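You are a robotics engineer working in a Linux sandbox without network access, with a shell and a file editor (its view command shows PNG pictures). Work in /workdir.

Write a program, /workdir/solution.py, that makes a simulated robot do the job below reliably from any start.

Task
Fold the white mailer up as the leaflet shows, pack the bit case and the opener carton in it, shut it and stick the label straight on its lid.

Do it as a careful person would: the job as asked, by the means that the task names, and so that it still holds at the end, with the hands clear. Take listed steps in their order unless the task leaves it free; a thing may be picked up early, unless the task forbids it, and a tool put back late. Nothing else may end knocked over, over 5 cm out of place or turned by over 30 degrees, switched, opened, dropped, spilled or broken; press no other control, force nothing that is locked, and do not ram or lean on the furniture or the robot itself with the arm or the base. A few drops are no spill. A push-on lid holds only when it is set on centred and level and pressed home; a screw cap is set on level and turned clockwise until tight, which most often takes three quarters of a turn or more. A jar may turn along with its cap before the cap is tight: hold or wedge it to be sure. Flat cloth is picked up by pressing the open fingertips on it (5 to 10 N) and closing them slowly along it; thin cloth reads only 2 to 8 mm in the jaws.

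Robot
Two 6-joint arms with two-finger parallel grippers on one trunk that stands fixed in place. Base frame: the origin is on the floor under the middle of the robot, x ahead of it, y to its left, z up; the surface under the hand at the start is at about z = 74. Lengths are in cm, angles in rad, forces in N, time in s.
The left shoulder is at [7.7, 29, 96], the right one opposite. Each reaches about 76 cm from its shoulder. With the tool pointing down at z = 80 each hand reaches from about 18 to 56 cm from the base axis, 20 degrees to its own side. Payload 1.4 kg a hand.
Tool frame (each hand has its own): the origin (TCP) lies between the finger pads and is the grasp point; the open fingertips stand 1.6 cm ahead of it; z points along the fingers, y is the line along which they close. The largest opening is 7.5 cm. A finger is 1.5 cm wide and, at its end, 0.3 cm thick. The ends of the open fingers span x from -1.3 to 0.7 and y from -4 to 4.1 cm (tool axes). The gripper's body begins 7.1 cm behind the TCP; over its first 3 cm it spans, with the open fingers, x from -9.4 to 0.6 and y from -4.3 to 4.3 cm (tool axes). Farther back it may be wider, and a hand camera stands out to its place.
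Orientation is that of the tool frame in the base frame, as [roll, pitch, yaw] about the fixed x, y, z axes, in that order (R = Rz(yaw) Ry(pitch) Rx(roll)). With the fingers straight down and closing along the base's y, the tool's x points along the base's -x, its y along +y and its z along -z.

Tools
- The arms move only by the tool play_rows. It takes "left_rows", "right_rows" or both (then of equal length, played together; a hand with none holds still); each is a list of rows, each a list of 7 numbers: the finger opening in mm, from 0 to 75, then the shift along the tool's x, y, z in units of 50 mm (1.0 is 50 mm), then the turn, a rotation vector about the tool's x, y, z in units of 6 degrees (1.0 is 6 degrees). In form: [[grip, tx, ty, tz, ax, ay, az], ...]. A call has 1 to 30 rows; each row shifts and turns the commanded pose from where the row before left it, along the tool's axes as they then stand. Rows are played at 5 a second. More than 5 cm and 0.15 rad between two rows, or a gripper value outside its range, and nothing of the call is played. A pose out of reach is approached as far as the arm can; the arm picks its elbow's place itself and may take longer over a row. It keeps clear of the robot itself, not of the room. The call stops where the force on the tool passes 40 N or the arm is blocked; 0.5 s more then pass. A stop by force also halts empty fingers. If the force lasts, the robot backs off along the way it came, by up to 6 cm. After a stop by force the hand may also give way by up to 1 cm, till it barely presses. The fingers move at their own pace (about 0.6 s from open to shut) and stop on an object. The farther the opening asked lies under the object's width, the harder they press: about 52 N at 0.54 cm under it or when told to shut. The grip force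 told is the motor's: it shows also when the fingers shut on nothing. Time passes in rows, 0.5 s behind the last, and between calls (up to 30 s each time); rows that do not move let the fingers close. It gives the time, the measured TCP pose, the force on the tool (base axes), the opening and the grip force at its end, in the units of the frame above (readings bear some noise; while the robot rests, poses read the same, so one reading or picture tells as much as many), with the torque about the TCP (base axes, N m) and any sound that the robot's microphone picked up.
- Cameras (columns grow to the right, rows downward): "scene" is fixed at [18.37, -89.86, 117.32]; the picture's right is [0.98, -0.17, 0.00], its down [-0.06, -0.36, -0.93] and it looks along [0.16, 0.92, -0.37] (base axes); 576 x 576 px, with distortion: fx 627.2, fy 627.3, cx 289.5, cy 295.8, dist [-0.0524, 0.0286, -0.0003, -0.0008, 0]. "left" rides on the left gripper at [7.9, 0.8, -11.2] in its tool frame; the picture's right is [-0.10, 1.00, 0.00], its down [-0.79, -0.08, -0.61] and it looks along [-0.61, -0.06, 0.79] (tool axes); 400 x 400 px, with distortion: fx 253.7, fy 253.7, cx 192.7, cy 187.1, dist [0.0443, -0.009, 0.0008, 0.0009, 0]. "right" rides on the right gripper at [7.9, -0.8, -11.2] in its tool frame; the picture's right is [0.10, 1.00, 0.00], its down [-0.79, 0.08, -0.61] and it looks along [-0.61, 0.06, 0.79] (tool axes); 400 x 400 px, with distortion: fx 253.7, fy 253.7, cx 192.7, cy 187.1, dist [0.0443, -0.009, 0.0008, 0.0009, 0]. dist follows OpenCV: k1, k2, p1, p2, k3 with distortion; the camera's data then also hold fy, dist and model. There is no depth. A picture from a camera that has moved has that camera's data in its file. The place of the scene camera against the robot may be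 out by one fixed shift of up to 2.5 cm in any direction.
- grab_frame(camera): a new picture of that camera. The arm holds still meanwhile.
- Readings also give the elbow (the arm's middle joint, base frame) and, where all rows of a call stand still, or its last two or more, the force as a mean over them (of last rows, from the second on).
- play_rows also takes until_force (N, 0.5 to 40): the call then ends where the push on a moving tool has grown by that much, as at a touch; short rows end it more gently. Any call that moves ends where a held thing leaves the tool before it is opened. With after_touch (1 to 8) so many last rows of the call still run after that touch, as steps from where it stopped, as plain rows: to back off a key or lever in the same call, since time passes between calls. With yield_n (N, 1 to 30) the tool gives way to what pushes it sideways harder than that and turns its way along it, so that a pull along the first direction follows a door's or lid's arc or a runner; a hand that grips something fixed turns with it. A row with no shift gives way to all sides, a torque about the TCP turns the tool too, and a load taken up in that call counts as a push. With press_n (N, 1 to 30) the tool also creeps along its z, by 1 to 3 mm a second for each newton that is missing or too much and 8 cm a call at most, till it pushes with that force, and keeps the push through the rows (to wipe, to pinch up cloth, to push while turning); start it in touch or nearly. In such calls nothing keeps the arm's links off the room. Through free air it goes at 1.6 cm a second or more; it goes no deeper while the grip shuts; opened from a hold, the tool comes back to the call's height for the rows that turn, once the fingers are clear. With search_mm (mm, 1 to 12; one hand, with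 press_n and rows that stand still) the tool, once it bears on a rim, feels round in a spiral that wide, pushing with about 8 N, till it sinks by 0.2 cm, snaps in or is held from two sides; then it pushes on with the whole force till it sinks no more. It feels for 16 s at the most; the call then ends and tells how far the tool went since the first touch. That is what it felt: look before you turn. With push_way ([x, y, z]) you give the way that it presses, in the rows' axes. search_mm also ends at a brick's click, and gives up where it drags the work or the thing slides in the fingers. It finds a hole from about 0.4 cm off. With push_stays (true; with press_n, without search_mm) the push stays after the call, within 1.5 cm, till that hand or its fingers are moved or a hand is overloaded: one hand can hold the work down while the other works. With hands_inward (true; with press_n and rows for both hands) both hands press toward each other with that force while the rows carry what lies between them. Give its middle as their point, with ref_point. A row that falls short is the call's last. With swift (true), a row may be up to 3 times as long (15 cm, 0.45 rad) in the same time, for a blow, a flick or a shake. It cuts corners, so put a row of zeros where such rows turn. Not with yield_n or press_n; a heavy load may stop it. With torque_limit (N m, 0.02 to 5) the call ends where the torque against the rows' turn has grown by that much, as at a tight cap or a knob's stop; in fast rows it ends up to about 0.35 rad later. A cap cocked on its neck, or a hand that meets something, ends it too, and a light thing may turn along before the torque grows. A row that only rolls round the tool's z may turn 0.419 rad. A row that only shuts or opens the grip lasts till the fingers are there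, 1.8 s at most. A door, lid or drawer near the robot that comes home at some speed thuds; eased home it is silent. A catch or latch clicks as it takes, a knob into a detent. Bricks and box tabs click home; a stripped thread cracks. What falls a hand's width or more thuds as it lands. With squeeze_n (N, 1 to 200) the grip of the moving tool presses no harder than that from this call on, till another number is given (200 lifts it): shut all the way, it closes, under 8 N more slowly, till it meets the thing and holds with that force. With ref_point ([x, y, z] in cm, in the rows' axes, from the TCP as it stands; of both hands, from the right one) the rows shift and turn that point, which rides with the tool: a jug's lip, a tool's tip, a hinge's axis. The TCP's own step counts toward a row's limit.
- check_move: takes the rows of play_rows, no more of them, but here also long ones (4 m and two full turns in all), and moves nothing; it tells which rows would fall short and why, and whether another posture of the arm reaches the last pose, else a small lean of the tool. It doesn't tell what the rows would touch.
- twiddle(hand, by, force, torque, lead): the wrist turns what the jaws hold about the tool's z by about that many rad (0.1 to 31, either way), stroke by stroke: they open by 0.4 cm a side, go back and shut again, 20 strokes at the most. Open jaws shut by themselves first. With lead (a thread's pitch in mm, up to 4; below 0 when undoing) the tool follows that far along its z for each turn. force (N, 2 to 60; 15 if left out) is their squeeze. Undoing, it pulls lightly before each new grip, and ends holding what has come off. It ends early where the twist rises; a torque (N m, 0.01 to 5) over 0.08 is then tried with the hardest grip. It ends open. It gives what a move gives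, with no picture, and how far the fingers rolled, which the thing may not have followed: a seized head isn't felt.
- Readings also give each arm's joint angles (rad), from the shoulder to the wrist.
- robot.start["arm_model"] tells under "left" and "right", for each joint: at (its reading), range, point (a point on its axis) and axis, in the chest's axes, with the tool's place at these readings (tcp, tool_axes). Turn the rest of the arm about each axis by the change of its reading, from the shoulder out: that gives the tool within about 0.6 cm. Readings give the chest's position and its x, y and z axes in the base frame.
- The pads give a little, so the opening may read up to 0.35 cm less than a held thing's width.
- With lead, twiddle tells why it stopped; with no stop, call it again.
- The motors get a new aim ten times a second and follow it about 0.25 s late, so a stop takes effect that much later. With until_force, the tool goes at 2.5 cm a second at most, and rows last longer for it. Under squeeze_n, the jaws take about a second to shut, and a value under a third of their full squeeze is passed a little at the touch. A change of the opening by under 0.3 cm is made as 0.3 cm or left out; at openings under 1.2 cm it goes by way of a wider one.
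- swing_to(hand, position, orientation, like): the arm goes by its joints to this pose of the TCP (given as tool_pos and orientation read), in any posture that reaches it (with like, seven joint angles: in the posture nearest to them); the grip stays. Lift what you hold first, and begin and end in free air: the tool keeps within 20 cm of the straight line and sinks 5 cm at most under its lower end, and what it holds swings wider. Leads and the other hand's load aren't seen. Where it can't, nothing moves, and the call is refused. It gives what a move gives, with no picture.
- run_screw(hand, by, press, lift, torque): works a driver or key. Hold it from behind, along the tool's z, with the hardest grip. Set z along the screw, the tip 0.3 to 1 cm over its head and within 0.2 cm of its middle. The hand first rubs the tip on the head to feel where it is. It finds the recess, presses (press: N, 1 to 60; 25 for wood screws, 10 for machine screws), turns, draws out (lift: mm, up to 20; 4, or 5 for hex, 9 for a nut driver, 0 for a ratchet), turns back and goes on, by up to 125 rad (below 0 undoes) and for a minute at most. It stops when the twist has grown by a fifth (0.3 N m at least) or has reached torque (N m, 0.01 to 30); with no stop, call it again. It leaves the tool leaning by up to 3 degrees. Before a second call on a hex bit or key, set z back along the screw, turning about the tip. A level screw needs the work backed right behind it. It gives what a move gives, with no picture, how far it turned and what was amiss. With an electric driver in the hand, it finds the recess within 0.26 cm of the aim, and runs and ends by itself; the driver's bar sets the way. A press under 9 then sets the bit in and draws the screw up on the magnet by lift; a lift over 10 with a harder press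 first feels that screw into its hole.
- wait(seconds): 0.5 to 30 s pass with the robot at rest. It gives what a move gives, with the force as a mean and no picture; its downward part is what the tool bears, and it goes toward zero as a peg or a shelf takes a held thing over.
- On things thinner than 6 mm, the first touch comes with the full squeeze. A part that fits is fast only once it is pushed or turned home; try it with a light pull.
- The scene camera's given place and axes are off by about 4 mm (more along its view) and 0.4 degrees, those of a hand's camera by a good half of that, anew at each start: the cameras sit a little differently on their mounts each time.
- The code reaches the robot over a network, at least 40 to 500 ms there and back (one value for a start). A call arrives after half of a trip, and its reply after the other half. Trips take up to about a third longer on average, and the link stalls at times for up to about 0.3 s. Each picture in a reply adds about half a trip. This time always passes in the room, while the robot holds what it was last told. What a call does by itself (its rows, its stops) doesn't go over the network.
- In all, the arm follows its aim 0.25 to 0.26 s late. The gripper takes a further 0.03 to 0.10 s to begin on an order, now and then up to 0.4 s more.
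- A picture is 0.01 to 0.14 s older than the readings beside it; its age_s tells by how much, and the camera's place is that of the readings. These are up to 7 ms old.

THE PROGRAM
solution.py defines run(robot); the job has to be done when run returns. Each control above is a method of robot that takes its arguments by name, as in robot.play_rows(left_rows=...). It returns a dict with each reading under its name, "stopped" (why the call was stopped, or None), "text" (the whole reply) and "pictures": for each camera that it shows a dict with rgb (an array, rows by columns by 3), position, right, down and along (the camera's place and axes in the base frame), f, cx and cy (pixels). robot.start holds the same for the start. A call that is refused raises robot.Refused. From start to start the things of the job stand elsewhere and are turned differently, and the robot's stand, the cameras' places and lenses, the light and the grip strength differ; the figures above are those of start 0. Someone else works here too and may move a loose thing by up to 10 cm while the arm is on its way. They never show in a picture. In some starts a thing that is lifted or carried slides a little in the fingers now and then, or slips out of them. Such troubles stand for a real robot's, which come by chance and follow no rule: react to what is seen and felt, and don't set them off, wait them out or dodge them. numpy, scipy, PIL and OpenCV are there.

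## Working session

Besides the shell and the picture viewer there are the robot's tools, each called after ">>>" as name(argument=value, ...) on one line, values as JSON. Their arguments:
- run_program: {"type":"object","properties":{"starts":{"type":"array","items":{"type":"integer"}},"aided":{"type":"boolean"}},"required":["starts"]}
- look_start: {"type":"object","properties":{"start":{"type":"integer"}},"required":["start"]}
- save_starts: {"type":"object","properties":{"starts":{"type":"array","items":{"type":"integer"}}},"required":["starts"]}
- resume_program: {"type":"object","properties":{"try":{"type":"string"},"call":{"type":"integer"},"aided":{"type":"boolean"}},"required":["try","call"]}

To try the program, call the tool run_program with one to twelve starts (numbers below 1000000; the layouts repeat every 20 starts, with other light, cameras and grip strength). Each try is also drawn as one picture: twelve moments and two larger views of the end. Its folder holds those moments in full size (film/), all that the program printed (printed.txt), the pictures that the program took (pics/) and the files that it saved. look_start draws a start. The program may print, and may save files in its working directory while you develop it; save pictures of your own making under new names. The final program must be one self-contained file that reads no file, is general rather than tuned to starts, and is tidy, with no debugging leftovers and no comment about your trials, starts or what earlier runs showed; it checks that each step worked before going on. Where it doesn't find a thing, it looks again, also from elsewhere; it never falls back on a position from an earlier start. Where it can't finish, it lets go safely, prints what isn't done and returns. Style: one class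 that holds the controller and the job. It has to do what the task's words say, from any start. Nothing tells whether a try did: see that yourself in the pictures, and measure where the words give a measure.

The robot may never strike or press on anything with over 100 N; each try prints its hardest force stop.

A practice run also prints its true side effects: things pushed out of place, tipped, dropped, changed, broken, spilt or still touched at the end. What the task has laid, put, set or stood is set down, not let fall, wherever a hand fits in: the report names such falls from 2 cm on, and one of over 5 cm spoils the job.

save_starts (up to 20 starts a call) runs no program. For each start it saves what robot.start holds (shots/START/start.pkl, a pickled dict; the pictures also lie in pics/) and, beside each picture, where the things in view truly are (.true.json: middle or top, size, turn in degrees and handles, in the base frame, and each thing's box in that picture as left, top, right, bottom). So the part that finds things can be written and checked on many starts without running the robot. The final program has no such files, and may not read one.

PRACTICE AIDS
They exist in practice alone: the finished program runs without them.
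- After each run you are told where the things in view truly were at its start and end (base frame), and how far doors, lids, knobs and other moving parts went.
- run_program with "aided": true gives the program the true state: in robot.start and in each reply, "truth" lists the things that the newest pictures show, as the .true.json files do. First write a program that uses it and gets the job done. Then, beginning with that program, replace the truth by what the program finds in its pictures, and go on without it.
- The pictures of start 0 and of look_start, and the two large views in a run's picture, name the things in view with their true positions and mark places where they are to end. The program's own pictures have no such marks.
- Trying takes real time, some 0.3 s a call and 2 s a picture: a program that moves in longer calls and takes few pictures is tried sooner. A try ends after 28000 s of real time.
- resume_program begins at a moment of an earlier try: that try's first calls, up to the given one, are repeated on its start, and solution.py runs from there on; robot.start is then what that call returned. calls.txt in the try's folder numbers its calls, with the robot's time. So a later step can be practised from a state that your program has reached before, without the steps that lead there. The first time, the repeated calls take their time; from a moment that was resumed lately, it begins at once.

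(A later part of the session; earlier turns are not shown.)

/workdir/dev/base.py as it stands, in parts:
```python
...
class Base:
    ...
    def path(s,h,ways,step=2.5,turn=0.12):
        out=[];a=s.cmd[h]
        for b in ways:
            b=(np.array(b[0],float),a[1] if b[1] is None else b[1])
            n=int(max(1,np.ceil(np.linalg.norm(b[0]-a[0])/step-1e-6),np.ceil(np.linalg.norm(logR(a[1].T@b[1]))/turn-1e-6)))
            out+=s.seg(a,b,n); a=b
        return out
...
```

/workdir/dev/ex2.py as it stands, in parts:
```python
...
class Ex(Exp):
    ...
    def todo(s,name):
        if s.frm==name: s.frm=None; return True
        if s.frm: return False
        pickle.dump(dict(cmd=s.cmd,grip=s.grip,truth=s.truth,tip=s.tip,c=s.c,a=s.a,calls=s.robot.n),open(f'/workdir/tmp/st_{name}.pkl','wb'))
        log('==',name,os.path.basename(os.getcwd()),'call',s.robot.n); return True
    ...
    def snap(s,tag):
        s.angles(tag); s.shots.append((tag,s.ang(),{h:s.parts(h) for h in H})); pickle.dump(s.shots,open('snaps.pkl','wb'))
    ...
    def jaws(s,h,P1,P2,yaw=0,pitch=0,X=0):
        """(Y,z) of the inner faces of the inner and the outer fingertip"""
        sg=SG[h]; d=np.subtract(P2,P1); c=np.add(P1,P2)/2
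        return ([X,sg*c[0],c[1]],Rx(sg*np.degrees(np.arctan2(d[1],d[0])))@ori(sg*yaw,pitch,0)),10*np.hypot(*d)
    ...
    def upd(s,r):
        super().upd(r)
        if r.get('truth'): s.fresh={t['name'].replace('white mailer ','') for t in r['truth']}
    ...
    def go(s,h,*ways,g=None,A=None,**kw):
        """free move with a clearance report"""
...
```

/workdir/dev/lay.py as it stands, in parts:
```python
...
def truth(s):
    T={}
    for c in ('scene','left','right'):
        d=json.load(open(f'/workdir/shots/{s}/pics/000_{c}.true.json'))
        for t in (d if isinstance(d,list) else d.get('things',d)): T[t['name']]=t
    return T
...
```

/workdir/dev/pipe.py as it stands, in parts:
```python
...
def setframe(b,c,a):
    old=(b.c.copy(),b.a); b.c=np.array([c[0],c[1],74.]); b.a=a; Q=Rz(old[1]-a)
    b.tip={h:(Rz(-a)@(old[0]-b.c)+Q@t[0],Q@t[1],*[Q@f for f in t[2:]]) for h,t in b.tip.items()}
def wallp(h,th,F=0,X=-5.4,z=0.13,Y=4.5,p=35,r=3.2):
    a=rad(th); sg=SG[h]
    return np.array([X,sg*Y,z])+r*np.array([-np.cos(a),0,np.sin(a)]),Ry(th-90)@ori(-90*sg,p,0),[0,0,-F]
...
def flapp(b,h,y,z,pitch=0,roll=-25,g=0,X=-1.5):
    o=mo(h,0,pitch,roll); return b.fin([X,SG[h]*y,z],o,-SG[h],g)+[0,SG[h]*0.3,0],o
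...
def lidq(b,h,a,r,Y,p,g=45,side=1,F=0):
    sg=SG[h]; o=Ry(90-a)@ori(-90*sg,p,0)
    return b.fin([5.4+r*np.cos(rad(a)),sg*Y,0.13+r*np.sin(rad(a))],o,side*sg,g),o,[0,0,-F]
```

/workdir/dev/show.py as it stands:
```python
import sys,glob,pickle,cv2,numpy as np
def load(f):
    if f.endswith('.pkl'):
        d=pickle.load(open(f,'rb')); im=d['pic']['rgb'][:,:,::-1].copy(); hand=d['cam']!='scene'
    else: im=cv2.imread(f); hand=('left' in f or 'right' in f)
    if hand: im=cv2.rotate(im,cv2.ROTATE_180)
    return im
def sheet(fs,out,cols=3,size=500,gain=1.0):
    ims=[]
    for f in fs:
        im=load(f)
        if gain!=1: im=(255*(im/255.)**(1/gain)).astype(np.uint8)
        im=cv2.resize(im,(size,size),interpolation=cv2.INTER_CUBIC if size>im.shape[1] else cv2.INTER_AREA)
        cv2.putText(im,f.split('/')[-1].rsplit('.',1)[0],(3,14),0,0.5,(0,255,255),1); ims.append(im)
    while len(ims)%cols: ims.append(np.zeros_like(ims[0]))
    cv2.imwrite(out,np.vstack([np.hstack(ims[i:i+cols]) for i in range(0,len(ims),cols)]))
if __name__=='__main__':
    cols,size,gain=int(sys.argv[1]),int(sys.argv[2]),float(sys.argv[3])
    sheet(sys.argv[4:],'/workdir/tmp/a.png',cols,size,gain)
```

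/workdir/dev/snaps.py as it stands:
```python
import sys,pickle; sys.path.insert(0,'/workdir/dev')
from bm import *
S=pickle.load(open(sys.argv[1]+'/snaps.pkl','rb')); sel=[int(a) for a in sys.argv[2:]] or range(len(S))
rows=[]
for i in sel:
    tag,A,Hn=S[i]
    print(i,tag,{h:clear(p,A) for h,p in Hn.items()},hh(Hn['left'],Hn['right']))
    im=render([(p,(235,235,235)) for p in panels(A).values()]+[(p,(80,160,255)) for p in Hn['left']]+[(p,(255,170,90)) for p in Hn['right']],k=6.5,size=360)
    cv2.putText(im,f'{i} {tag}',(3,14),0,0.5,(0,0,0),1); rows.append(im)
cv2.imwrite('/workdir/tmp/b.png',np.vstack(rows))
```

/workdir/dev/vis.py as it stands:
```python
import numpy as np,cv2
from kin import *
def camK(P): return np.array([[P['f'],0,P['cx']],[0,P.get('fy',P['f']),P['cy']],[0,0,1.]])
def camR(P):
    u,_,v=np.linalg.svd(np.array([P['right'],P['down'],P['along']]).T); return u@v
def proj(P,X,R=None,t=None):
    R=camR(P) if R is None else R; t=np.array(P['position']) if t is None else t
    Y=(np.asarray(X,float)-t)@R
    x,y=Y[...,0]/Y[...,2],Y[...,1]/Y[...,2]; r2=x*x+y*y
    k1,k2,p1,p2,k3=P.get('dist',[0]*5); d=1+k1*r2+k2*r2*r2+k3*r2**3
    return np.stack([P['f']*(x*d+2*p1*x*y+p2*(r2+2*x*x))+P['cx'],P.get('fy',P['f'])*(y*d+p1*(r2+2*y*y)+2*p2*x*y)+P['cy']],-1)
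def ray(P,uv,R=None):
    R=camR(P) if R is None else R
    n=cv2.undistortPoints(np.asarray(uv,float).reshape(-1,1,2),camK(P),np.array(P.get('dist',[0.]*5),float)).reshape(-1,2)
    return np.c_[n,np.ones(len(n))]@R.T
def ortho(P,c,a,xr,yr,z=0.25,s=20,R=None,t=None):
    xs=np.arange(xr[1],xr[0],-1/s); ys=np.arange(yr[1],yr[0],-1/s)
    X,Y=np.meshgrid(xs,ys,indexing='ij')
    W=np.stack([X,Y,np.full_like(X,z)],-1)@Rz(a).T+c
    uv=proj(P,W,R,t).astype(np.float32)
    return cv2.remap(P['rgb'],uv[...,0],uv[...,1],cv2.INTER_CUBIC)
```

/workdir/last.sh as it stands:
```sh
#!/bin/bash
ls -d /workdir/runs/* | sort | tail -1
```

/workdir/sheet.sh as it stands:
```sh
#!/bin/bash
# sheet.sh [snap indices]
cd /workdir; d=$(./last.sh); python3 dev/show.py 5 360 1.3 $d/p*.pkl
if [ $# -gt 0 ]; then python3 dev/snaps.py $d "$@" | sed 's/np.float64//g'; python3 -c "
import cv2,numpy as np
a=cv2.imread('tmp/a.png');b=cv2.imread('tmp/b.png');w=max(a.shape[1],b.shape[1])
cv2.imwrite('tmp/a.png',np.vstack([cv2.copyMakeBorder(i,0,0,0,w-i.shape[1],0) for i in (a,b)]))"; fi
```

```bash
cd /workdir; cat $(./last.sh)/log.txt; ./sheet.sh
```

```text
[139.6] left tip [-1.04  6.61  4.08] err [ 0.46 -1.09  0.48] [-3. -1.  0.] F [-3.  0.  6.] 5.13
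    r front=67 back=67 Lfear=110 Lbear=110 Louter=97 Ltop=51 Linner=62 | box [0.  0.  0.1] 0 0
[141.2] left tip [-1.18  7.6   3.38] err [ 0.32 -0.5   0.28] [-1. -1.  0.] F [-0.  1.  2.] 4.23
    r front=66 back=66 Lfear=88 Lbear=88 Louter=88 Ltop=51 Linner=86 | box [0.  0.  0.1] 0 0
[142.2] left tip [-1.11  7.85  3.24] err [ 0.39 -0.4   0.34] [-1. -1.  0.] F [ 0. -1.  4.] 3.5
    r front=66 back=66 Lfear=89 Lbear=89 Louter=88 Ltop=51 Linner=92 | box [0.  0.  0.1] 0 0
== half 048_start11 call 65
[143.6] right tip [-6.94 -4.63  3.01] err [-0.04 -0.13  0.05] [0. 0. 0.] F [ 1. -1.  3.] 4.05
    let go front=66 back=66 Lfear=89 Lbear=89 Louter=88 Ltop=50 Linner=92 | box [0.  0.  0.1] 0 0
[147.7] right tip [  9.79 -16.06  10.39] err [ 0.27 -0.06  0.07] [ 0. -0.  0.] F [-7.  2.  1.] 4.55
[149.8] right tip [ 9.42 -6.4  10.14] err [-0.1   0.1  -0.19] [-0.  0.  0.] F [ 2. -0. -1.] 4.55
    round front=66 back=66 Lfear=89 Lbear=89 Louter=88 Ltop=49 Linner=93 | box [-0.   0.1  0.1] 0 0
[151.7] right tip [ 5.35 -6.5  11.16] err [ 0.26  0.   -0.19] [-0. -1. -0.] F [ 7. -2. -2.] 4.55
    lid 80 front=66 back=66 lid=8 Lfear=89 Lbear=89 Louter=88 Ltop=49 Linner=96 | box [-0.8  -0.01  0.5 ] -5 2
[152.8] right tip [ 3.71 -6.59 11.16] err [ 0.56 -0.09  0.03] [-0. -1. -1.] F [ 4. -3.  1.] 4.55
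    lid 90 front=66 back=66 lid=16 Lfear=89 Lbear=89 Louter=89 Ltop=48 Linner=97 | box [-1.2   0.08  0.6 ] -7 4
[154.1] right tip [ 2.57 -6.62 10.91] err [ 0.74 -0.12  0.14] [-0. -1. -1.] F [ 3. -3. -2.] 4.55
    lid 97 front=66 back=66 lid=23 Lfear=89 Lbear=89 Louter=89 Ltop=47 Linner=98 Rwing=-3 | box [-1.6   0.17  0.5 ] -8 4
[155.9] right tip [ 6.37 -6.53 11.07] err [ 0.01 -0.03 -0.02] [-0. -0. -0.] F [-4. -0. -0.] 4.55
    slack front=66 back=66 lid=8 Lfear=89 Lbear=89 Louter=89 Ltop=46 Linner=98 Rwing=-2 | box [-1.51  0.37  0.2 ] -6 0
[158.0] right tip [  6.4  -16.09  11.02] err [ 0.04 -0.09 -0.06] [ 0. -0. -0.] F [-5.  1.  0.] 4.55
    out front=66 back=66 lid=8 Lfear=89 Lbear=89 Louter=89 Ltop=46 Linner=98 Rwing=-2 | box [-1.51  0.37  0.2 ] -6 0
== ratchet 048_start11 call 74
```

```bash
cd /workdir; cat > solution.py <<'E'
import sys; sys.path.insert(0,'/workdir/dev')
from pipe import *
def run(robot):
    b=Ex(robot,11,'half'); b.quiet=('Lwing',); b.lenient=True; b.todo('half'); h=L
    def J(P1,P2,step=0.5):
        w,g=b.jaws(h,P1,P2,pitch=25,X=-1.5); b.mv(h,w,g=g,step=step); b.snap('r')
    F=lambda *a:flapp(b,h,*a,g=65)
    b.upd(b.robot.wait(seconds=3))
    J((4.6,4.4),(11,3.7)); J((4.5,7),(11.7,6),1); J((6.5,12),(13.5,10),1.5); b.pic('scene')
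    b.mv(R,wallp(R,80,12),wallp(R,93,15),step=1); b.snap('front')
    Q=lambda a,Y=6.5,**k:lidq(b,L,a,12.5,Y,55,**k)
    b.go(L,([5,20,15],ori(-45,35,0)),Q(68,16,side=0),g=45)
    b.mv(L,Q(68,side=0),step=1.5); b.snap('round')
    for a in (85,99): b.mv(L,Q(a),step=1); b.snap(f'lid {a}')
    b.mv(L,Q(84,side=0),step=1); b.snap('slack')
    b.mv(L,Q(84,17,side=0),step=1.5); b.snap('out'); b.pic('scene')
    b.todo('tapped')
E
```

```text
(no output)
```

>>> resume_program(try="048_start11", call=65, aided=true)

```text
start 11: the program ran to its end; ended at 167 s after 13 calls; force stops 0; side effects: swap box front is still touched; picture: runs/049_start11/film.png
truly, at the start (base frame, cm): white mailer middle [37.8, 2.7, 74.1], turned -87.0 degrees; bit case middle [37.4, 34.9, 74.9], turned -164.0 degrees; white mailer inside top [38.2, 2.7, 74.3], turned -87.0 degrees; opener carton middle [54.1, 35.6, 74.9], turned -175.0 degrees; label middle [50.2, -30.5, 81.5], turned -74.0 degrees; white mailer left inner wall middle [36.9, 22.1, 74.1], turned to 0.0 degrees (shut 90.0, open 0.0); white mailer left wall top middle [37.0, 18.6, 74.1], turned to 0.0 degrees (shut 90.0, open 0.0); white mailer left outer wall middle [37.2, 15.1, 74.1], turned to -0.0 degrees (shut 90.0, open 0.0); white mailer left front ear middle [28.8, 13.6, 74.1], turned to -0.0 degrees (shut 90.0, open 0.0); white mailer left back ear middle [45.6, 14.4, 74.1], turned to 0.0 degrees (shut 90.0, open 0.0); white mailer left lid wing middle [54.2, 14.0, 74.1], turned to 0.0 degrees (shut 90.0, open 0.0); white mailer front wall middle [29.3, 2.3, 74.1], turned to 0.0 degrees (shut 90.0, open 0.0); white mailer back wall middle [46.3, 3.1, 74.1], turned to -0.0 degrees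 (shut 90.0, open 0.0); label feeder middle [54.3, -29.3, 77.7], turned -74.0 degrees; white mailer right inner wall middle [38.7, -16.7, 74.1], turned to 0.0 degrees (shut 90.0, open 0.0); white mailer lid middle [54.7, 3.5, 74.1], turned to -0.0 degrees (shut 90.0, open 0.0)
truly, at the end (base frame, cm): white mailer middle [37.6, 2.0, 74.1], turned -89.0 degrees; bit case middle [37.0, 35.6, 74.9], turned -159.0 degrees; white mailer inside top [38.0, 2.0, 74.3], turned -89.0 degrees; opener carton middle [54.1, 35.6, 74.9], turned -175.0 degrees; label middle [50.2, -30.5, 81.5], turned -74.0 degrees; white mailer front wall middle [32.4, 1.9, 77.3], turned to 92.3 degrees (shut 90.0, open 0.0); white mailer right front ear middle [32.5, -9.5, 77.2], turned to 0.1 degrees (shut 90.0, open 0.0); white mailer left lid wing middle [45.0, 12.5, 85.5], turned to 7.0 degrees (shut 90.0, open 0.0); white mailer right outer wall middle [37.8, -10.5, 74.2], turned to 0.5 degrees (shut 90.0, open 0.0); white mailer left inner wall middle [37.5, 14.3, 81.7], turned to 51.2 degrees (shut 90.0, open 0.0); white mailer left wall top middle [37.5, 16.0, 78.8], turned to 31.0 degrees (shut 90.0, open 0.0); white mailer right wall top middle [37.8, -14.0, 74.2], turned to 0.0 degrees (shut 90.0, open 0.0); white mailer back wall middle [43.7, 2.0, 77.2], turned to 77.8 degrees (shut 90.0, open 0.0); white mailer right back ear middle [43.8, -9.3, 77.1], turned to 0.0 degrees (shut 90.0, open 0.0); white mailer left back ear middle [41.3, 11.7, 77.6], turned to 73.3 degrees (shut 90.0, open 0.0); white mailer left front ear middle [34.6, 11.0, 77.1], turned to 87.8 degrees (shut 90.0, open 0.0)
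truly, parts that move: white mailer left inner wall turns from 90 (shut) to 0 (open) degrees: 0 at the start, 0 to 92.2 on the way, 51.2 at the end; white mailer left wall top turns from 90 (shut) to 0 (open) degrees: 0 at the start, 0 to 59.5 on the way, 31 at the end; white mailer left outer wall turns from 90 (shut) to 0 (open) degrees: -0 at the start, -0 to 97.1 on the way, 46 at the end; white mailer left front ear turns from 90 (shut) to 0 (open) degrees: -0 at the start, -0 to 110 on the way, 87.8 at the end; white mailer left back ear turns from 90 (shut) to 0 (open) degrees: 0 at the start, 0 to 110.2 on the way, 73.3 at the end; white mailer left lid wing turns from 90 (shut) to 0 (open) degrees: 0 at the start, -1.7 to 16.2 on the way, 7 at the end; white mailer front wall turns from 90 (shut) to 0 (open) degrees: 0 at the start, 0 to 92.6 on the way, 92.3 at the end; white mailer back wall turns from 90 (shut) to 0 (open) degrees: -0 at the start, -0 to 91 on the way, 77.8 at the end
```

```bash
cd /workdir; cat $(./last.sh)/log.txt; ./sheet.sh 2 3 6
```

```text
[147.2] left tip [-1.16  7.52  4.2 ] err [ 0.34 -0.28  0.15] [-1. -0.  0.] F [ 3. -3. -1.] 6.42
    r front=66 back=66 Lfear=87 Lbear=87 Louter=85 Ltop=46 Linner=74 | box [0.1 0.  0.1] 0 0
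[148.7] left tip [-1.39  8.13  6.5 ] err [0.11 0.03 0.  ] [ 0. -0.  1.] F [-3.  2. -1.] 7.31
    r front=66 back=66 Lfear=79 Lbear=79 Louter=68 Ltop=31 Linner=51 | box [0.1 0.  0.2] 0 0
[150.2] left tip [-1.16 10.01 10.86] err [ 0.34  0.01 -0.14] [-0. -0.  1.] F [ 2. -1. -1.] 7.31
    r front=66 back=66 Lfear=70 Lbear=70 Louter=52 Ltop=31 Linner=51 | box [0.1 0.  0.1] 0 0
[152.5] right tip [-5.08 -4.51  3.18] err [ 0.16 -0.01 -0.15] [ 0. -1.  0.] F [-3. -3. 18.] 0.23
    front front=92 back=66 Lfear=88 Lbear=66 Louter=46 Ltop=31 Linner=51 | box [0.3  0.21 0.1 ] 0 0
!!! reach left -0.16723082773630238 [ -0.55  64.52  43.54  97.59  34.2  -91.66]
[156.6] left cmd [48.38 19.13 87.03] err [-0.41  0.32  0.1 ] rot [ 1.8 -0.9  2.9] F [-6.4, -2.0, 0.6] open 4.51 ['left hand out of reach, approached as far as the arm can: row 16 (row 16: joint 4 at its end (1 is at the shou']
[156.6] left tip [ 9.73 16.33 11.79] err [0. 0. 0.] [0. 0. 0.] F [-6. -2.  1.] 4.51
[158.7] left tip [10.09  6.41 11.82] err [ 0.01 -0.09  0.1 ] [ 0. -0. -0.] F [2. 0. 1.] 4.51
    round front=92 back=66 Lfear=88? Lbear=66 Louter=46? Ltop=31? Linner=51 | box [0.3  0.21 0.1 ] 0 0
[160.7] left tip [ 4.39  6.43 12.87] err [ 0.14 -0.07  0.09] [-0. -1. -0.] F [ 6. -1. -1.] 4.51
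    lid 85 front=92 back=85 Lfear=88? Lbear=81 Louter=46? Ltop=31 Linner=51 | box [0.3  0.21 0.2 ] 0 0
[162.2] left tip [ 2.39  6.67 12.41] err [1.17 0.17 0.29] [-0. -2.  1.] F [ 8.  1. -1.] 4.55
    lid 99 front=93 back=91 lid=5 tuck=-2 Lfear=88 Lbear=87 Louter=46? Ltop=31 Linner=51 | box [-0.01  0.4   0.2 ] 2 0
[164.2] left tip [ 6.74  6.37 12.64] err [ 0.03 -0.13  0.08] [ 0. -0.  0.] F [-6. -1. -1.] 4.51
    slack front=92 back=78 Lfear=88? Lbear=73 Louter=46? Ltop=31? Linner=51 | box [-0.01  0.4   0.1 ] 2 0
[166.3] left tip [ 6.82 16.74 12.84] err [ 0.11 -0.26  0.28] [-0.  0. -0.] F [-4. -1. -0.] 4.51
    out front=92 back=78 Lfear=88 Lbear=73 Louter=46? Ltop=31 Linner=51 | box [-0.01  0.4   0.1 ] 2 0
== tapped 049_start11 call 78
2 r {'left': {}, 'right': {'front': ('tip', (-0.2))}} ((6.6), 'mid', 'body')
3 front {'left': {}, 'right': {'front': ('mid', (-0.3))}} ((6.3), 'mid', 'body')
6 lid 99 {'left': {'lid': ('mid', (-0.5)), 'tuck': ('mid', (-0.5)), 'Lwing': ('mid', (-0.4))}, 'right': {'front': ('mid', (-0.2)), 'tuck': ('j5', (0.2))}} ((6.3), 'tip', 'body')
```

View /workdir/tmp/a.png

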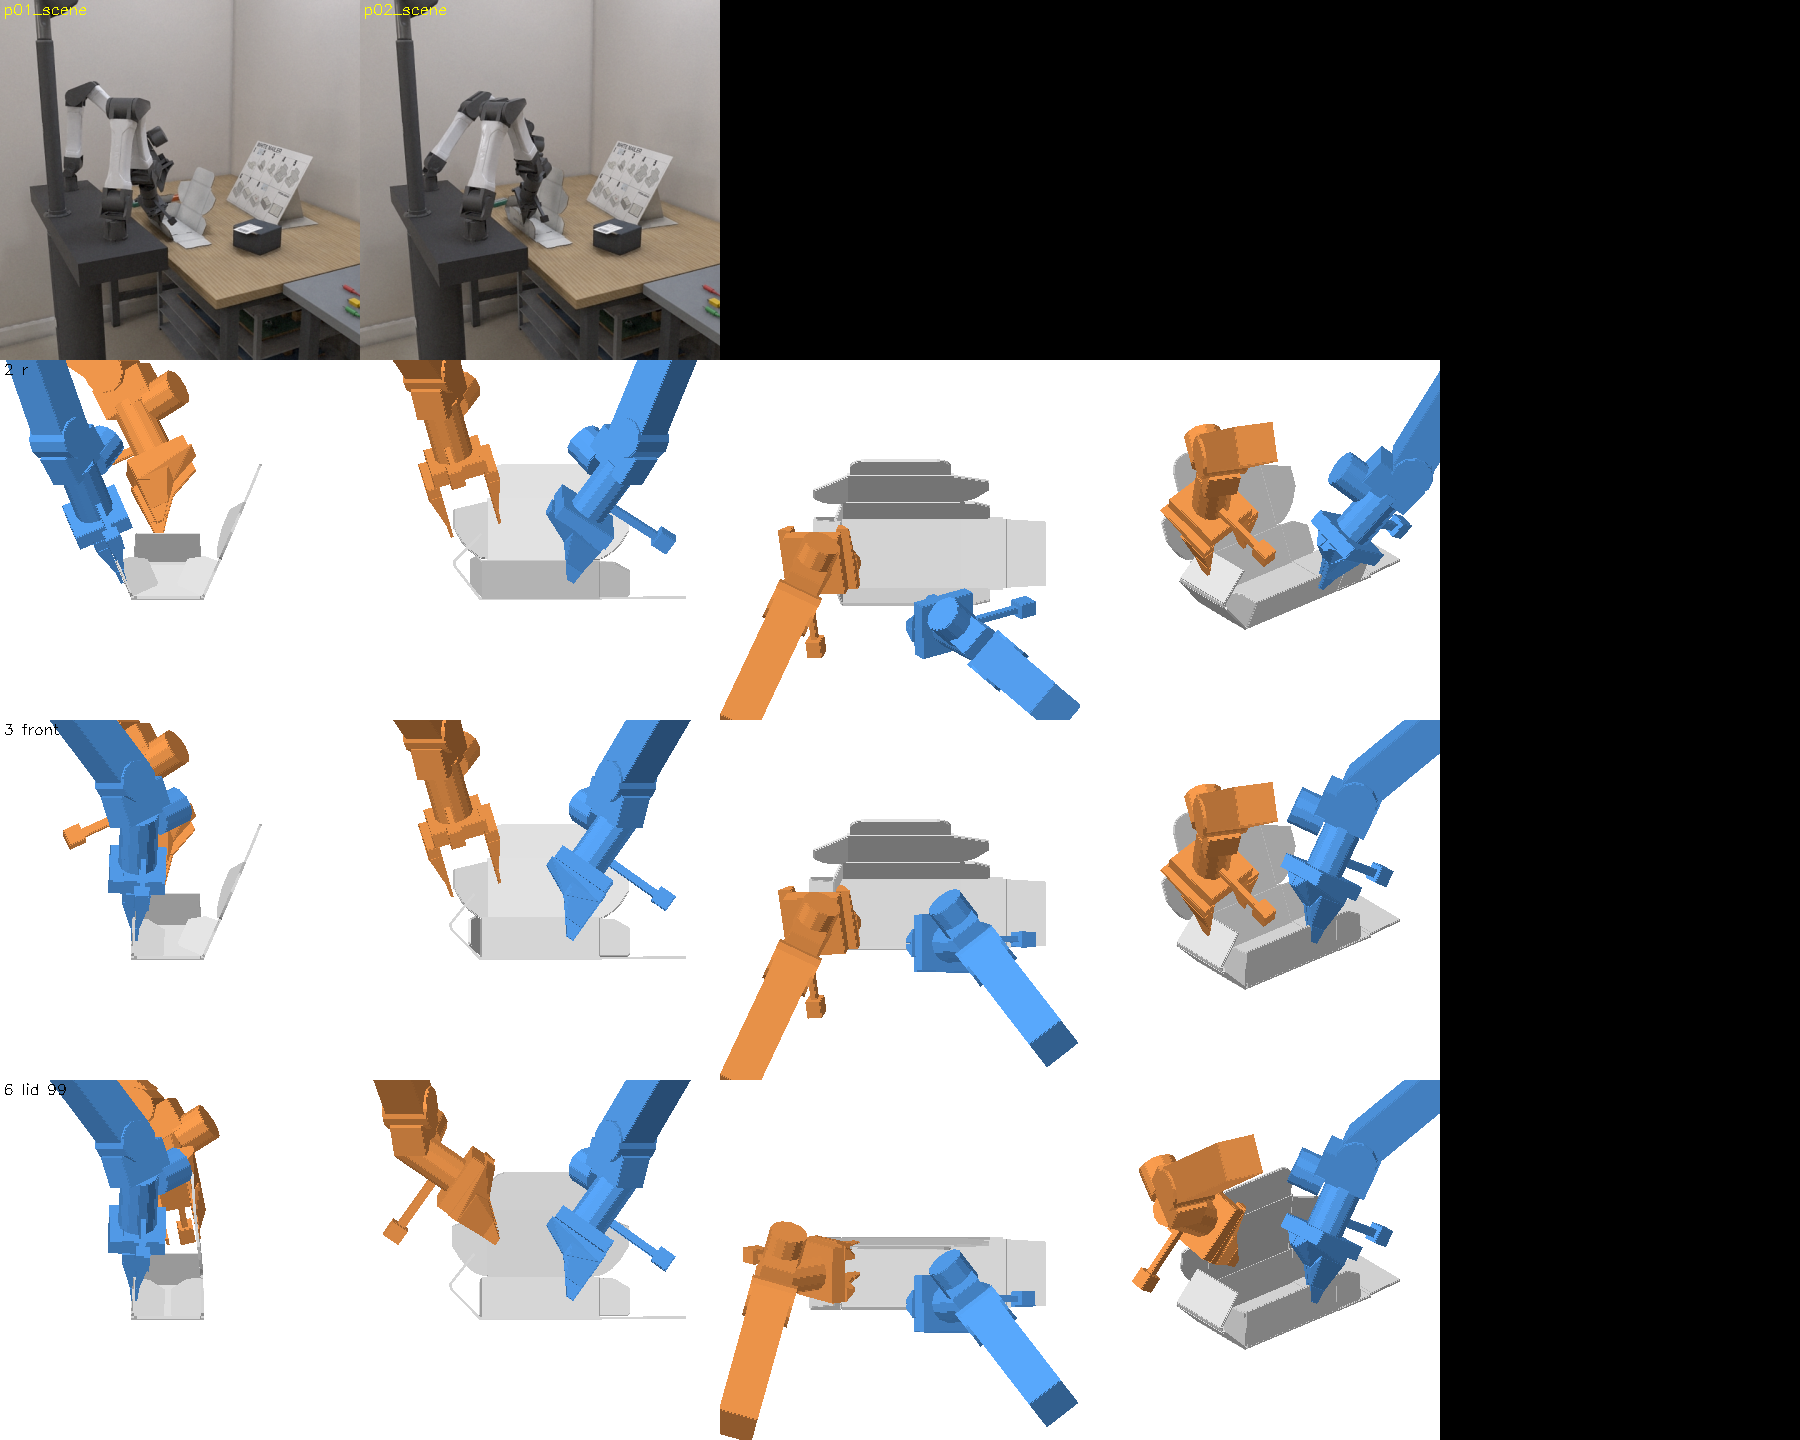

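```bash
cd /workdir; cat > solution.py <<'E'
import sys; sys.path.insert(0,'/workdir/dev')
from pipe import *
def run(robot):
    b=Ex(robot,11,'tapped'); b.quiet=('Lwing',); b.lenient=True; b.todo('tapped'); h=L
    setframe(b,b.truth['white mailer']['centre'],1)
    def J(P1,P2,step=0.5):
        w,g=b.jaws(h,P1,P2,pitch=25,X=-0.5); b.mv(h,w,g=g,step=step); b.snap('r')
    F=lambda *a:flapp(b,h,*a,g=65,X=-0.5)
    b.go(h,([3,21,14],ori(-40,30,-10)),F(15,9.5,18,-20),g=65)
    b.mv(h,F(12,9,18,-20),step=1.2); b.snap('b')
    b.mv(h,F(10,9.3,22,-15),F(7.5,9.4,25,-20),step=1.2); b.snap('c')
    b.mv(h,F(5.8,8.3,25,-22),F(4.8,6.7,25,-22),step=1.2); b.snap('d')
    J((4.6,5.5),(10.2,4.3)); J((5.0,4.4),(10.0,3.7)); J((5.6,3.8),(10.0,3.4)); J((6.4,3.2),(10.0,3.0)); J((7.2,3.0),(10.0,2.8)); J((7.9,3.0),(9.9,2.8)); J((8.4,3.0),(9.7,2.8))
    b.pic(L); b.todo('click')
E
```

```text
(no output)
```

>>> resume_program(try="049_start11", call=78, aided=true)

```text
start 11: the program ran to its end; ended at 185 s after 12 calls; force stops 0; side effects: swap box front is still touched; swap box left side is still touched; swap box left inner is still touched; picture: runs/050_start11/film.png
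truly, at the start (base frame, cm): white mailer middle [37.8, 2.7, 74.1], turned -87.0 degrees; bit case middle [37.4, 34.9, 74.9], turned -164.0 degrees; white mailer inside top [38.2, 2.7, 74.3], turned -87.0 degrees; opener carton middle [54.1, 35.6, 74.9], turned -175.0 degrees; label middle [50.2, -30.5, 81.5], turned -74.0 degrees; white mailer left inner wall middle [36.9, 22.1, 74.1], turned to 0.0 degrees (shut 90.0, open 0.0); white mailer left wall top middle [37.0, 18.6, 74.1], turned to 0.0 degrees (shut 90.0, open 0.0); white mailer left outer wall middle [37.2, 15.1, 74.1], turned to -0.0 degrees (shut 90.0, open 0.0); white mailer left front ear middle [28.8, 13.6, 74.1], turned to -0.0 degrees (shut 90.0, open 0.0); white mailer left back ear middle [45.6, 14.4, 74.1], turned to 0.0 degrees (shut 90.0, open 0.0); white mailer left lid wing middle [54.2, 14.0, 74.1], turned to 0.0 degrees (shut 90.0, open 0.0); white mailer front wall middle [29.3, 2.3, 74.1], turned to 0.0 degrees (shut 90.0, open 0.0); white mailer back wall middle [46.3, 3.1, 74.1], turned to -0.0 degrees (shut 90.0, open 0.0); label feeder middle [54.3, -29.3, 77.7], turned -74.0 degrees; white mailer right inner wall middle [38.7, -16.7, 74.1], turned to 0.0 degrees (shut 90.0, open 0.0); white mailer lid middle [54.7, 3.5, 74.1], turned to -0.0 degrees (shut 90.0, open 0.0)
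truly, at the end (base frame, cm): white mailer middle [37.6, 2.0, 74.1], turned -90.0 degrees; bit case middle [37.0, 35.6, 74.9], turned -159.0 degrees; white mailer inside top [38.0, 2.0, 74.3], turned -90.0 degrees; opener carton middle [54.1, 35.6, 74.9], turned -175.0 degrees; label middle [50.2, -30.5, 81.5], turned -74.0 degrees; white mailer left wall top middle [37.6, 11.1, 80.7], turned to 38.3 degrees (shut 90.0, open 0.0); white mailer left inner wall middle [37.6, 9.9, 78.0], turned to 122.7 degrees (shut 90.0, open 0.0); white mailer left outer wall middle [37.6, 11.3, 77.3], turned to 90.2 degrees (shut 90.0, open 0.0); white mailer left front ear middle [34.6, 10.9, 77.1], turned to 89.7 degrees (shut 90.0, open 0.0); white mailer left back ear middle [41.5, 11.0, 77.7], turned to 89.7 degrees (shut 90.0, open 0.0); white mailer front wall middle [32.3, 1.9, 77.3], turned to 91.5 degrees (shut 90.0, open 0.0); white mailer right front ear middle [32.4, -9.4, 77.2], turned to 0.1 degrees (shut 90.0, open 0.0); white mailer right outer wall middle [37.7, -10.5, 74.2], turned to 0.4 degrees (shut 90.0, open 0.0); white mailer left lid wing middle [45.7, 12.5, 85.4], turned to 7.0 degrees (shut 90.0, open 0.0); white mailer back wall middle [43.9, 2.0, 77.2], turned to 74.3 degrees (shut 90.0, open 0.0); white mailer right wall top middle [37.8, -14.0, 74.2], turned to 0.0 degrees (shut 90.0, open 0.0)
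truly, parts that move: white mailer left inner wall turns from 90 (shut) to 0 (open) degrees: 0 at the start, 0 to 124.4 on the way, 122.7 at the end; white mailer left wall top turns from 90 (shut) to 0 (open) degrees: 0 at the start, -4.8 to 59.5 on the way, 38.3 at the end; white mailer left outer wall turns from 90 (shut) to 0 (open) degrees: -0 at the start, -0 to 97.1 on the way, 90.2 at the end; white mailer left front ear turns from 90 (shut) to 0 (open) degrees: -0 at the start, -0 to 110 on the way, 89.7 at the end; white mailer left back ear turns from 90 (shut) to 0 (open) degrees: 0 at the start, 0 to 110.2 on the way, 89.7 at the end; white mailer left lid wing turns from 90 (shut) to 0 (open) degrees: 0 at the start, -1.7 to 16.2 on the way, 7 at the end; white mailer front wall turns from 90 (shut) to 0 (open) degrees: 0 at the start, 0 to 92.6 on the way, 91.5 at the end; white mailer back wall turns from 90 (shut) to 0 (open) degrees: -0 at the start, -0 to 91 on the way, 74.3 at the end
```

```bash
cd /workdir; cat $(./last.sh)/log.txt
```

```text
[170.5] left tip [-0.2  18.14  8.47] err [-0.05 -0.22  0.02] [-1. -0. -1.] F [ 0. -1.  1.] 6.51
[171.8] left tip [-0.22 15.38  8.25] err [-0.07  0.03  0.31] [-0.  0. -0.] F [-4. -0.  1.] 6.51
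    b front=92 back=78 Lfear=88 Lbear=73 Louter=43 Ltop=31 Linner=51 | box [0.  0.  0.1] 0 0
[173.7] left tip [ 0.09 11.02  8.49] err [0.13 0.16 0.09] [1. 0. 0.] F [ 3. -1. -0.] 6.51
    c front=92 back=74 Lfear=88 Lbear=78 Louter=59 Ltop=32 Linner=54 | box [0.  0.  0.1] 0 0
[175.2] left tip [0.19 8.07 5.8 ] err [ 0.18 -0.05  0.2 ] [ 0.  0. -0.] F [-1.  1.  2.] 6.51
    d front=92 back=72 Lfear=89 Lbear=83 Louter=73 Ltop=41 Linner=66 | box [0.  0.  0.1] 0 0
[176.6] left tip [-0.04  7.28  5.24] err [ 0.46 -0.12  0.34] [-0. -1. -0.] F [-3.  4.  4.] 5.7
    r front=92 back=72 Lfear=89 Lbear=92 Louter=80 Ltop=33 Linner=79 | box [0.  0.  0.1] 0 0
[177.7] left tip [0.02 6.98 4.76] err [ 0.52 -0.52  0.71] [-1. -1. -0.] F [-4.  2. 11.] 5.08
    r front=92 back=74 Lfear=89 Lbear=106 Louter=88 Ltop=20 Linner=93 | box [0.  0.  0.1] 0 0
[179.3] left tip [0.   6.99 4.56] err [ 0.5  -0.81  0.96] [-2. -1. -0.] F [-6.  5. 20.] 4.67
    r front=92 back=74 Lfear=91 Lbear=106 Louter=90 Ltop=8 Linner=107 | box [0.  0.  0.1] 0 0
[180.5] left tip [-0.05  7.27  4.23] err [ 0.45 -0.93  1.13] [-3. -0. -0.] F [-7.  4. 26.] 4.37
    r front=92 back=74 Lfear=92 Lbear=101 Louter=90 Ltop=-2 Linner=119 | box [0.  0.  0.1] 0 0
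[181.4] left tip [0.01 7.71 4.07] err [ 0.51 -0.89  1.17] [-2. -1.  1.] F [-10.   5.  36.] 3.84
    r front=92 back=74 Lfear=91 Lbear=97 Louter=90 Ltop=-5 Linner=124 | box [0.  0.  0.1] 0 0
[183.0] left tip [0.12 8.39 3.59] err [ 0.62 -0.51  0.69] [-1. -1.  0.] F [-2.  0. 14.] 2.16
    r front=92 back=74 Lfear=90 Lbear=90 Louter=90 Ltop=30 Linner=122 | box [0.  0.  0.1] -1 0
[184.5] left tip [0.11 8.61 3.59] err [ 0.61 -0.44  0.69] [-1. -1.  0.] F [-3.  1. 17.] 1.63
    r front=92 back=74 Lfear=90 Lbear=90 Louter=90 Ltop=38 Linner=123 | box [0.  0.  0.1] -1 0
== click 050_start11 call 90
```

```bash
cd /workdir; cat > solution.py <<'E'
import sys; sys.path.insert(0,'/workdir/dev')
from pipe import *
def run(robot):
    b=Ex(robot,11,'click'); b.quiet=('Lwing',); b.lenient=True; b.todo('click'); h=L
    def J(P1,P2,step=0.5,**kw):
        w,g=b.jaws(h,P1,P2,pitch=25,X=-0.1); b.mv(h,w,g=kw.pop('g',g),step=step,**kw); b.snap('r'); log('   grip',b.r['left_finger_force'])
    J((7.7,3.2),(9.5,3.2),g=0,squeeze_n=14)
    b.mv(R,wallp(R,90,0),g=40); b.snap('let go')
    Q=lambda a,Y=6.5,**k:lidq(b,R,a,8.5,Y,62,**k)
    b.go(R,wallp(R,90,r=8,Y=8),([-4,-17,12],ori(90,55,0)),Q(76,16,side=0),g=45)
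    b.mv(R,Q(76,side=0),step=1.5); b.snap('round')
    for a in (82,89,95): b.mv(R,Q(a),step=1); b.snap(f'lid {a}')
    J((8.2,3.0),(9.5,3.0),g=0,squeeze_n=30)
    J((8.4,2.6),(9.5,2.6),g=0,squeeze_n=200)
    b.todo('ratchet')
E
```

```text
(no output)
```

>>> resume_program(try="050_start11", call=90, aided=true)

```text
start 11: the program ran to its end; ended at 199 s after 9 calls; force stops 0; side effects: swap box lid is still touched; swap box left side is still touched; swap box left inner is still touched; swap box right dust is still touched; picture: runs/051_start11/film.png
truly, at the start (base frame, cm): white mailer middle [37.8, 2.7, 74.1], turned -87.0 degrees; bit case middle [37.4, 34.9, 74.9], turned -164.0 degrees; white mailer inside top [38.2, 2.7, 74.3], turned -87.0 degrees; opener carton middle [54.1, 35.6, 74.9], turned -175.0 degrees; label middle [50.2, -30.5, 81.5], turned -74.0 degrees; white mailer left inner wall middle [36.9, 22.1, 74.1], turned to 0.0 degrees (shut 90.0, open 0.0); white mailer left wall top middle [37.0, 18.6, 74.1], turned to 0.0 degrees (shut 90.0, open 0.0); white mailer left outer wall middle [37.2, 15.1, 74.1], turned to -0.0 degrees (shut 90.0, open 0.0); white mailer left front ear middle [28.8, 13.6, 74.1], turned to -0.0 degrees (shut 90.0, open 0.0); white mailer left back ear middle [45.6, 14.4, 74.1], turned to 0.0 degrees (shut 90.0, open 0.0); white mailer left lid wing middle [54.2, 14.0, 74.1], turned to 0.0 degrees (shut 90.0, open 0.0); white mailer front wall middle [29.3, 2.3, 74.1], turned to 0.0 degrees (shut 90.0, open 0.0); white mailer back wall middle [46.3, 3.1, 74.1], turned to -0.0 degrees (shut 90.0, open 0.0); label feeder middle [54.3, -29.3, 77.7], turned -74.0 degrees; white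 mailer right inner wall middle [38.7, -16.7, 74.1], turned to 0.0 degrees (shut 90.0, open 0.0); white mailer lid middle [54.7, 3.5, 74.1], turned to -0.0 degrees (shut 90.0, open 0.0)
truly, at the end (base frame, cm): white mailer middle [37.2, 2.2, 74.1], turned -92.0 degrees; bit case middle [37.0, 35.6, 74.9], turned -159.0 degrees; white mailer inside top [37.6, 2.2, 74.3], turned -92.0 degrees; opener carton middle [54.1, 35.6, 74.9], turned -175.0 degrees; label middle [50.3, -30.5, 81.5], turned -74.0 degrees; white mailer left inner wall middle [37.5, 10.9, 77.7], turned to 124.0 degrees (shut 90.0, open 0.0); white mailer left wall top middle [37.5, 11.2, 80.7], turned to 54.6 degrees (shut 90.0, open 0.0); white mailer left outer wall middle [37.5, 11.5, 77.3], turned to 90.5 degrees (shut 90.0, open 0.0); white mailer right lid wing middle [42.3, -8.3, 85.5], turned to 20.0 degrees (shut 90.0, open 0.0); white mailer left front ear middle [33.8, 11.3, 77.6], turned to 90.0 degrees (shut 90.0, open 0.0); white mailer left back ear middle [41.1, 11.1, 77.6], turned to 90.0 degrees (shut 90.0, open 0.0); white mailer right back ear middle [42.7, -9.3, 77.1], turned to 0.0 degrees (shut 90.0, open 0.0); white mailer lid middle [43.5, 2.0, 85.6], turned to 14.8 degrees (shut 90.0, open 0.0); white mailer left lid wing middle [43.6, 12.5, 85.6], turned to 7.0 degrees (shut 90.0, open 0.0); white mailer front wall middle [31.2, 2.4, 77.2], turned to 79.0 degrees (shut 90.0, open 0.0); white mailer back wall middle [43.2, 2.0, 77.3], turned to 78.7 degrees (shut 90.0, open 0.0)
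truly, parts that move: white mailer left inner wall turns from 90 (shut) to 0 (open) degrees: 0 at the start, 0 to 124.4 on the way, 124 at the end; white mailer left wall top turns from 90 (shut) to 0 (open) degrees: 0 at the start, -4.8 to 54.6 on the way, 54.6 at the end; white mailer left outer wall turns from 90 (shut) to 0 (open) degrees: -0 at the start, -0 to 90.5 on the way, 90.5 at the end; white mailer left front ear turns from 90 (shut) to 0 (open) degrees: -0 at the start, -0 to 91.9 on the way, 90 at the end; white mailer left back ear turns from 90 (shut) to 0 (open) degrees: 0 at the start, 0 to 106.3 on the way, 90 at the end; white mailer left lid wing turns from 90 (shut) to 0 (open) degrees: 0 at the start, 0 to 7 on the way, 7 at the end; white mailer front wall turns from 90 (shut) to 0 (open) degrees: 0 at the start, 0 to 92.4 on the way, 79 at the end; white mailer back wall turns from 90 (shut) to 0 (open) degrees: -0 at the start, -0 to 78.7 on the way, 78.7 at the end
```

```bash
cd /workdir; cat $(./last.sh)/log.txt; cat dev/hm.py
```

```text
[185.9] left tip [0.09 8.35 3.55] err [ 0.19 -0.25  0.35] [-1. -0.  0.] F [-3.  5.  5.] 1.82
    r front=92 back=75 Lfear=90 Lbear=90 Louter=90 Ltop=39 Linner=121 | box [0.  0.  0.1] -1 0
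   grip 17.7
[187.3] right tip [-5.46 -4.69  3.11] err [-0.06 -0.19 -0.22] [-0.  1. -0.] F [ 0. -0. -2.] 4.05
    let go front=79 back=75 Lfear=90 Lbear=90 Louter=90 Ltop=40 Linner=120 | box [ 0.1 -0.   0.1] 0 0
[190.6] right tip [  7.12 -16.19   8.44] err [-0.33 -0.19  0.06] [-1.  1.  0.] F [-6.  1.  1.] 4.55
[192.8] right tip [ 7.84 -6.77  8.41] err [ 0.39 -0.27  0.03] [ 0. -1. -0.] F [ 5. -5.  1.] 4.55
    round front=79 back=77 Lfear=90 Lbear=90 Louter=90 Ltop=40 Linner=122 | box [0.2 0.1 0.1] 0 0
[194.3] right tip [ 4.97 -6.55  8.85] err [ 0.62 -0.05 -0.01] [ 0. -1. -0.] F [ 6. -3. -1.] 4.55
    lid 82 front=79 back=77 lid=7 Lfear=90 Lbear=90 Louter=90 Ltop=40 Linner=122 Rwing=20 | box [0.2 0.1 0.2] 0 0
[195.9] right tip [ 4.19 -6.65  8.58] err [ 0.89 -0.15 -0.09] [ 0. -2. -1.] F [ 5. -3.  1.] 4.55
    lid 89 front=79 back=78 lid=11 Lfear=90 Lbear=90 Louter=90 Ltop=42 Linner=123 Rwing=20 | box [-0.2  0.2  0.1] -2 0
[197.0] right tip [ 3.56 -6.7   8.38] err [ 1.14 -0.2  -0.02] [-0. -2. -1.] F [ 5. -4.  1.] 4.58
    lid 95 front=79 back=78 lid=15 Lfear=90 Lbear=90 Louter=90 Ltop=44 Linner=123 Rwing=20 | box [-0.5   0.21  0.1 ] -3 0
[198.0] left tip [0.06 9.   3.36] err [0.16 0.15 0.36] [ 1. -0. -0.] F [-1.  1. 12.] 1.2
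    r front=79 back=78 lid=15 Lfear=90 Lbear=90 Louter=90 Ltop=49 Linner=124 Rwing=20 | box [-0.4   0.21  0.1 ] -3 0
   grip 24.9
[198.9] left tip [0.08 9.23 3.25] err [0.18 0.28 0.65] [ 1. -0. -1.] F [-3.  2. 15.] 0.85
    r front=79 back=79 lid=15 Lfear=90 Lbear=90 Louter=90 Ltop=54 Linner=124 Rwing=20 | box [-0.4   0.21  0.1 ] -3 0
   grip 54.6
== ratchet 051_start11 call 99
import numpy as np,cv2
from vis import *
from scipy.spatial import ConvexHull
def boxp(x,y,z): return np.array([[a,b,c] for a in x for b in y for c in z],float)
def cyl(c,r,ax,l0,l1,n=12):
    a=np.eye(3)[ax];u=np.eye(3)[(ax+1)%3];v=np.eye(3)[(ax+2)%3]
    return np.array([np.array(c)+a*l+r*(u*np.cos(t)+v*np.sin(t)) for l in (l0,l1) for t in np.arange(n)*2*np.pi/n])
def hand(h,p,R,g=7.5):
    """convex parts in the base frame; p is the TCP"""
    s=SG[h]; parts=[]
    for k in (1,-1):
        y=g/2
        parts.append([(x,k*(y+t),z) for x,z,T in [(0.6,1.6,.3),(-0.6,1.6,.3),(0.6,-0.7,.5),(-2.4,-0.7,.5)] for t in (0,T)])
        parts.append([(x,k*(y+t),z) for x,z,T in [(0.6,-0.7,.5),(-2.4,-0.7,.5),(0.6,-5.5,2),(-4.6,-3.3,.6),(-4.6,-5.5,2)] for t in (0,T)])
        parts.append([(x,k*(y+t),z) for x,z,T in [(-4.6,-3.3,.6),(-9.4,-5.5,.6),(0.6,-5.5,2),(0.6,-7.1,2),(-9.4,-7.1,2)] for t in (0,T)])
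    parts.append(boxp((-9.0,0.4),(-4.3,4.3),(-7.1,-9.3)))
    parts.append(cyl((-4.4,0,0),2.9,2,-9.3,-18.6))
    parts.append(boxp((-1.5,7.0),(s*0.8-.4,s*0.8+.4),(-11.0,-12.2)))
    parts.append(boxp((6.9,9.5),(s*0.8-1.1,s*0.8+1.1),(-10.4,-13.0)))
    out=[np.array(a,float)@R.T+p for a in parts]
    q,_=aik(h,p,R); _,_,P,A=afk(h,q,True)
    R4=np.c_[A[4]*s,A[3],np.cross(A[4]*s,A[3])]; W=P[4]
    out.append(cyl((0,0,0),2.9,0,3.3,8.3)@R4.T+W)
    out.append(boxp((-3.5,5),(-2.5,2.5),(1,6))@R4.T+W)
    out.append(cyl((0,0,7.4),3.2,1,-3.5,3.5)@R4.T+W)
    d=P[3]-P[2]; d/=np.linalg.norm(d); F=np.c_[d,A[3],np.cross(d,A[3])]
    out.append(boxp((0,25),(-3,3),(-2.5,3.5))@F.T+P[2])
    return out
def wire(im,P,parts,col,k=1):
    for a in parts:
        uv=proj(P,a)*k+(k-1)/2
        cv2.polylines(im,[cv2.convexHull(uv.astype(np.int32))],True,col,1)
if __name__=='__main__':
    import pickle
    from base import pose
    ims=[]
    for s in (0,2,13):
        st=pickle.load(open(f'/workdir/shots/{s}/start.pkl','rb')); P=st['pictures']['scene']; k=3
        im=cv2.resize((255*(P['rgb'][:,:,::-1]/255.)**0.6).astype(np.uint8),None,fx=k,fy=k,interpolation=cv2.INTER_CUBIC)
        p,R=pose(st,'right'); wire(im,P,hand('right',p,R),(0,255,0),k)
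        c=(proj(P,p+[0,0,12])*k).astype(int); im=cv2.copyMakeBorder(im,500,500,500,500,0)
        ims.append(im[c[1]+50:c[1]+950,c[0]+180:c[0]+820])
    cv2.imwrite('/workdir/tmp/a.png',np.hstack(ims))
```

```bash
cd /workdir; cat dev/snaps.py; python3 dev/snaps.py runs/050_start11 4 6 9 | sed 's/np.float64//g'
```

```text
import sys,pickle; sys.path.insert(0,'/workdir/dev')
from bm import *
S=pickle.load(open(sys.argv[1]+'/snaps.pkl','rb')); sel=[int(a) for a in sys.argv[2:]] or range(len(S))
rows=[]
for i in sel:
    tag,A,Hn=S[i]
    print(i,tag,{h:clear(p,A) for h,p in Hn.items()},hh(Hn['left'],Hn['right']))
    im=render([(p,(235,235,235)) for p in panels(A).values()]+[(p,(80,160,255)) for p in Hn['left']]+[(p,(255,170,90)) for p in Hn['right']],k=6.5,size=360)
    cv2.putText(im,f'{i} {tag}',(3,14),0,0.5,(0,0,0),1); rows.append(im)
cv2.imwrite('/workdir/tmp/b.png',np.vstack(rows))
4 r {'left': {'Lfear': ('tip', (0.2)), 'Louter': ('tip', (-0.1)), 'Ltop': ('tip', (0.1)), 'Linner': ('tip', (-0.2))}, 'right': {'front': ('mid', (-0.1))}} ((4.0), 'mid', 'fin')
6 r {'left': {'Lfear': ('tip', (0.4)), 'Louter': ('tip', (-0.0)), 'Ltop': ('tip', (0.3)), 'Linner': ('tip', (-0.2))}, 'right': {'front': ('mid', (-0.1))}} ((3.9), 'mid', 'fin')
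9 r {'left': {'Lfear': ('tip', (0.2)), 'Louter': ('tip', (-0.0)), 'Ltop': ('mid', (0.4)), 'Linner': ('tip', (-0.2))}, 'right': {'front': ('tip', (-0.1))}} ((6.2), 'body', 'body')
```

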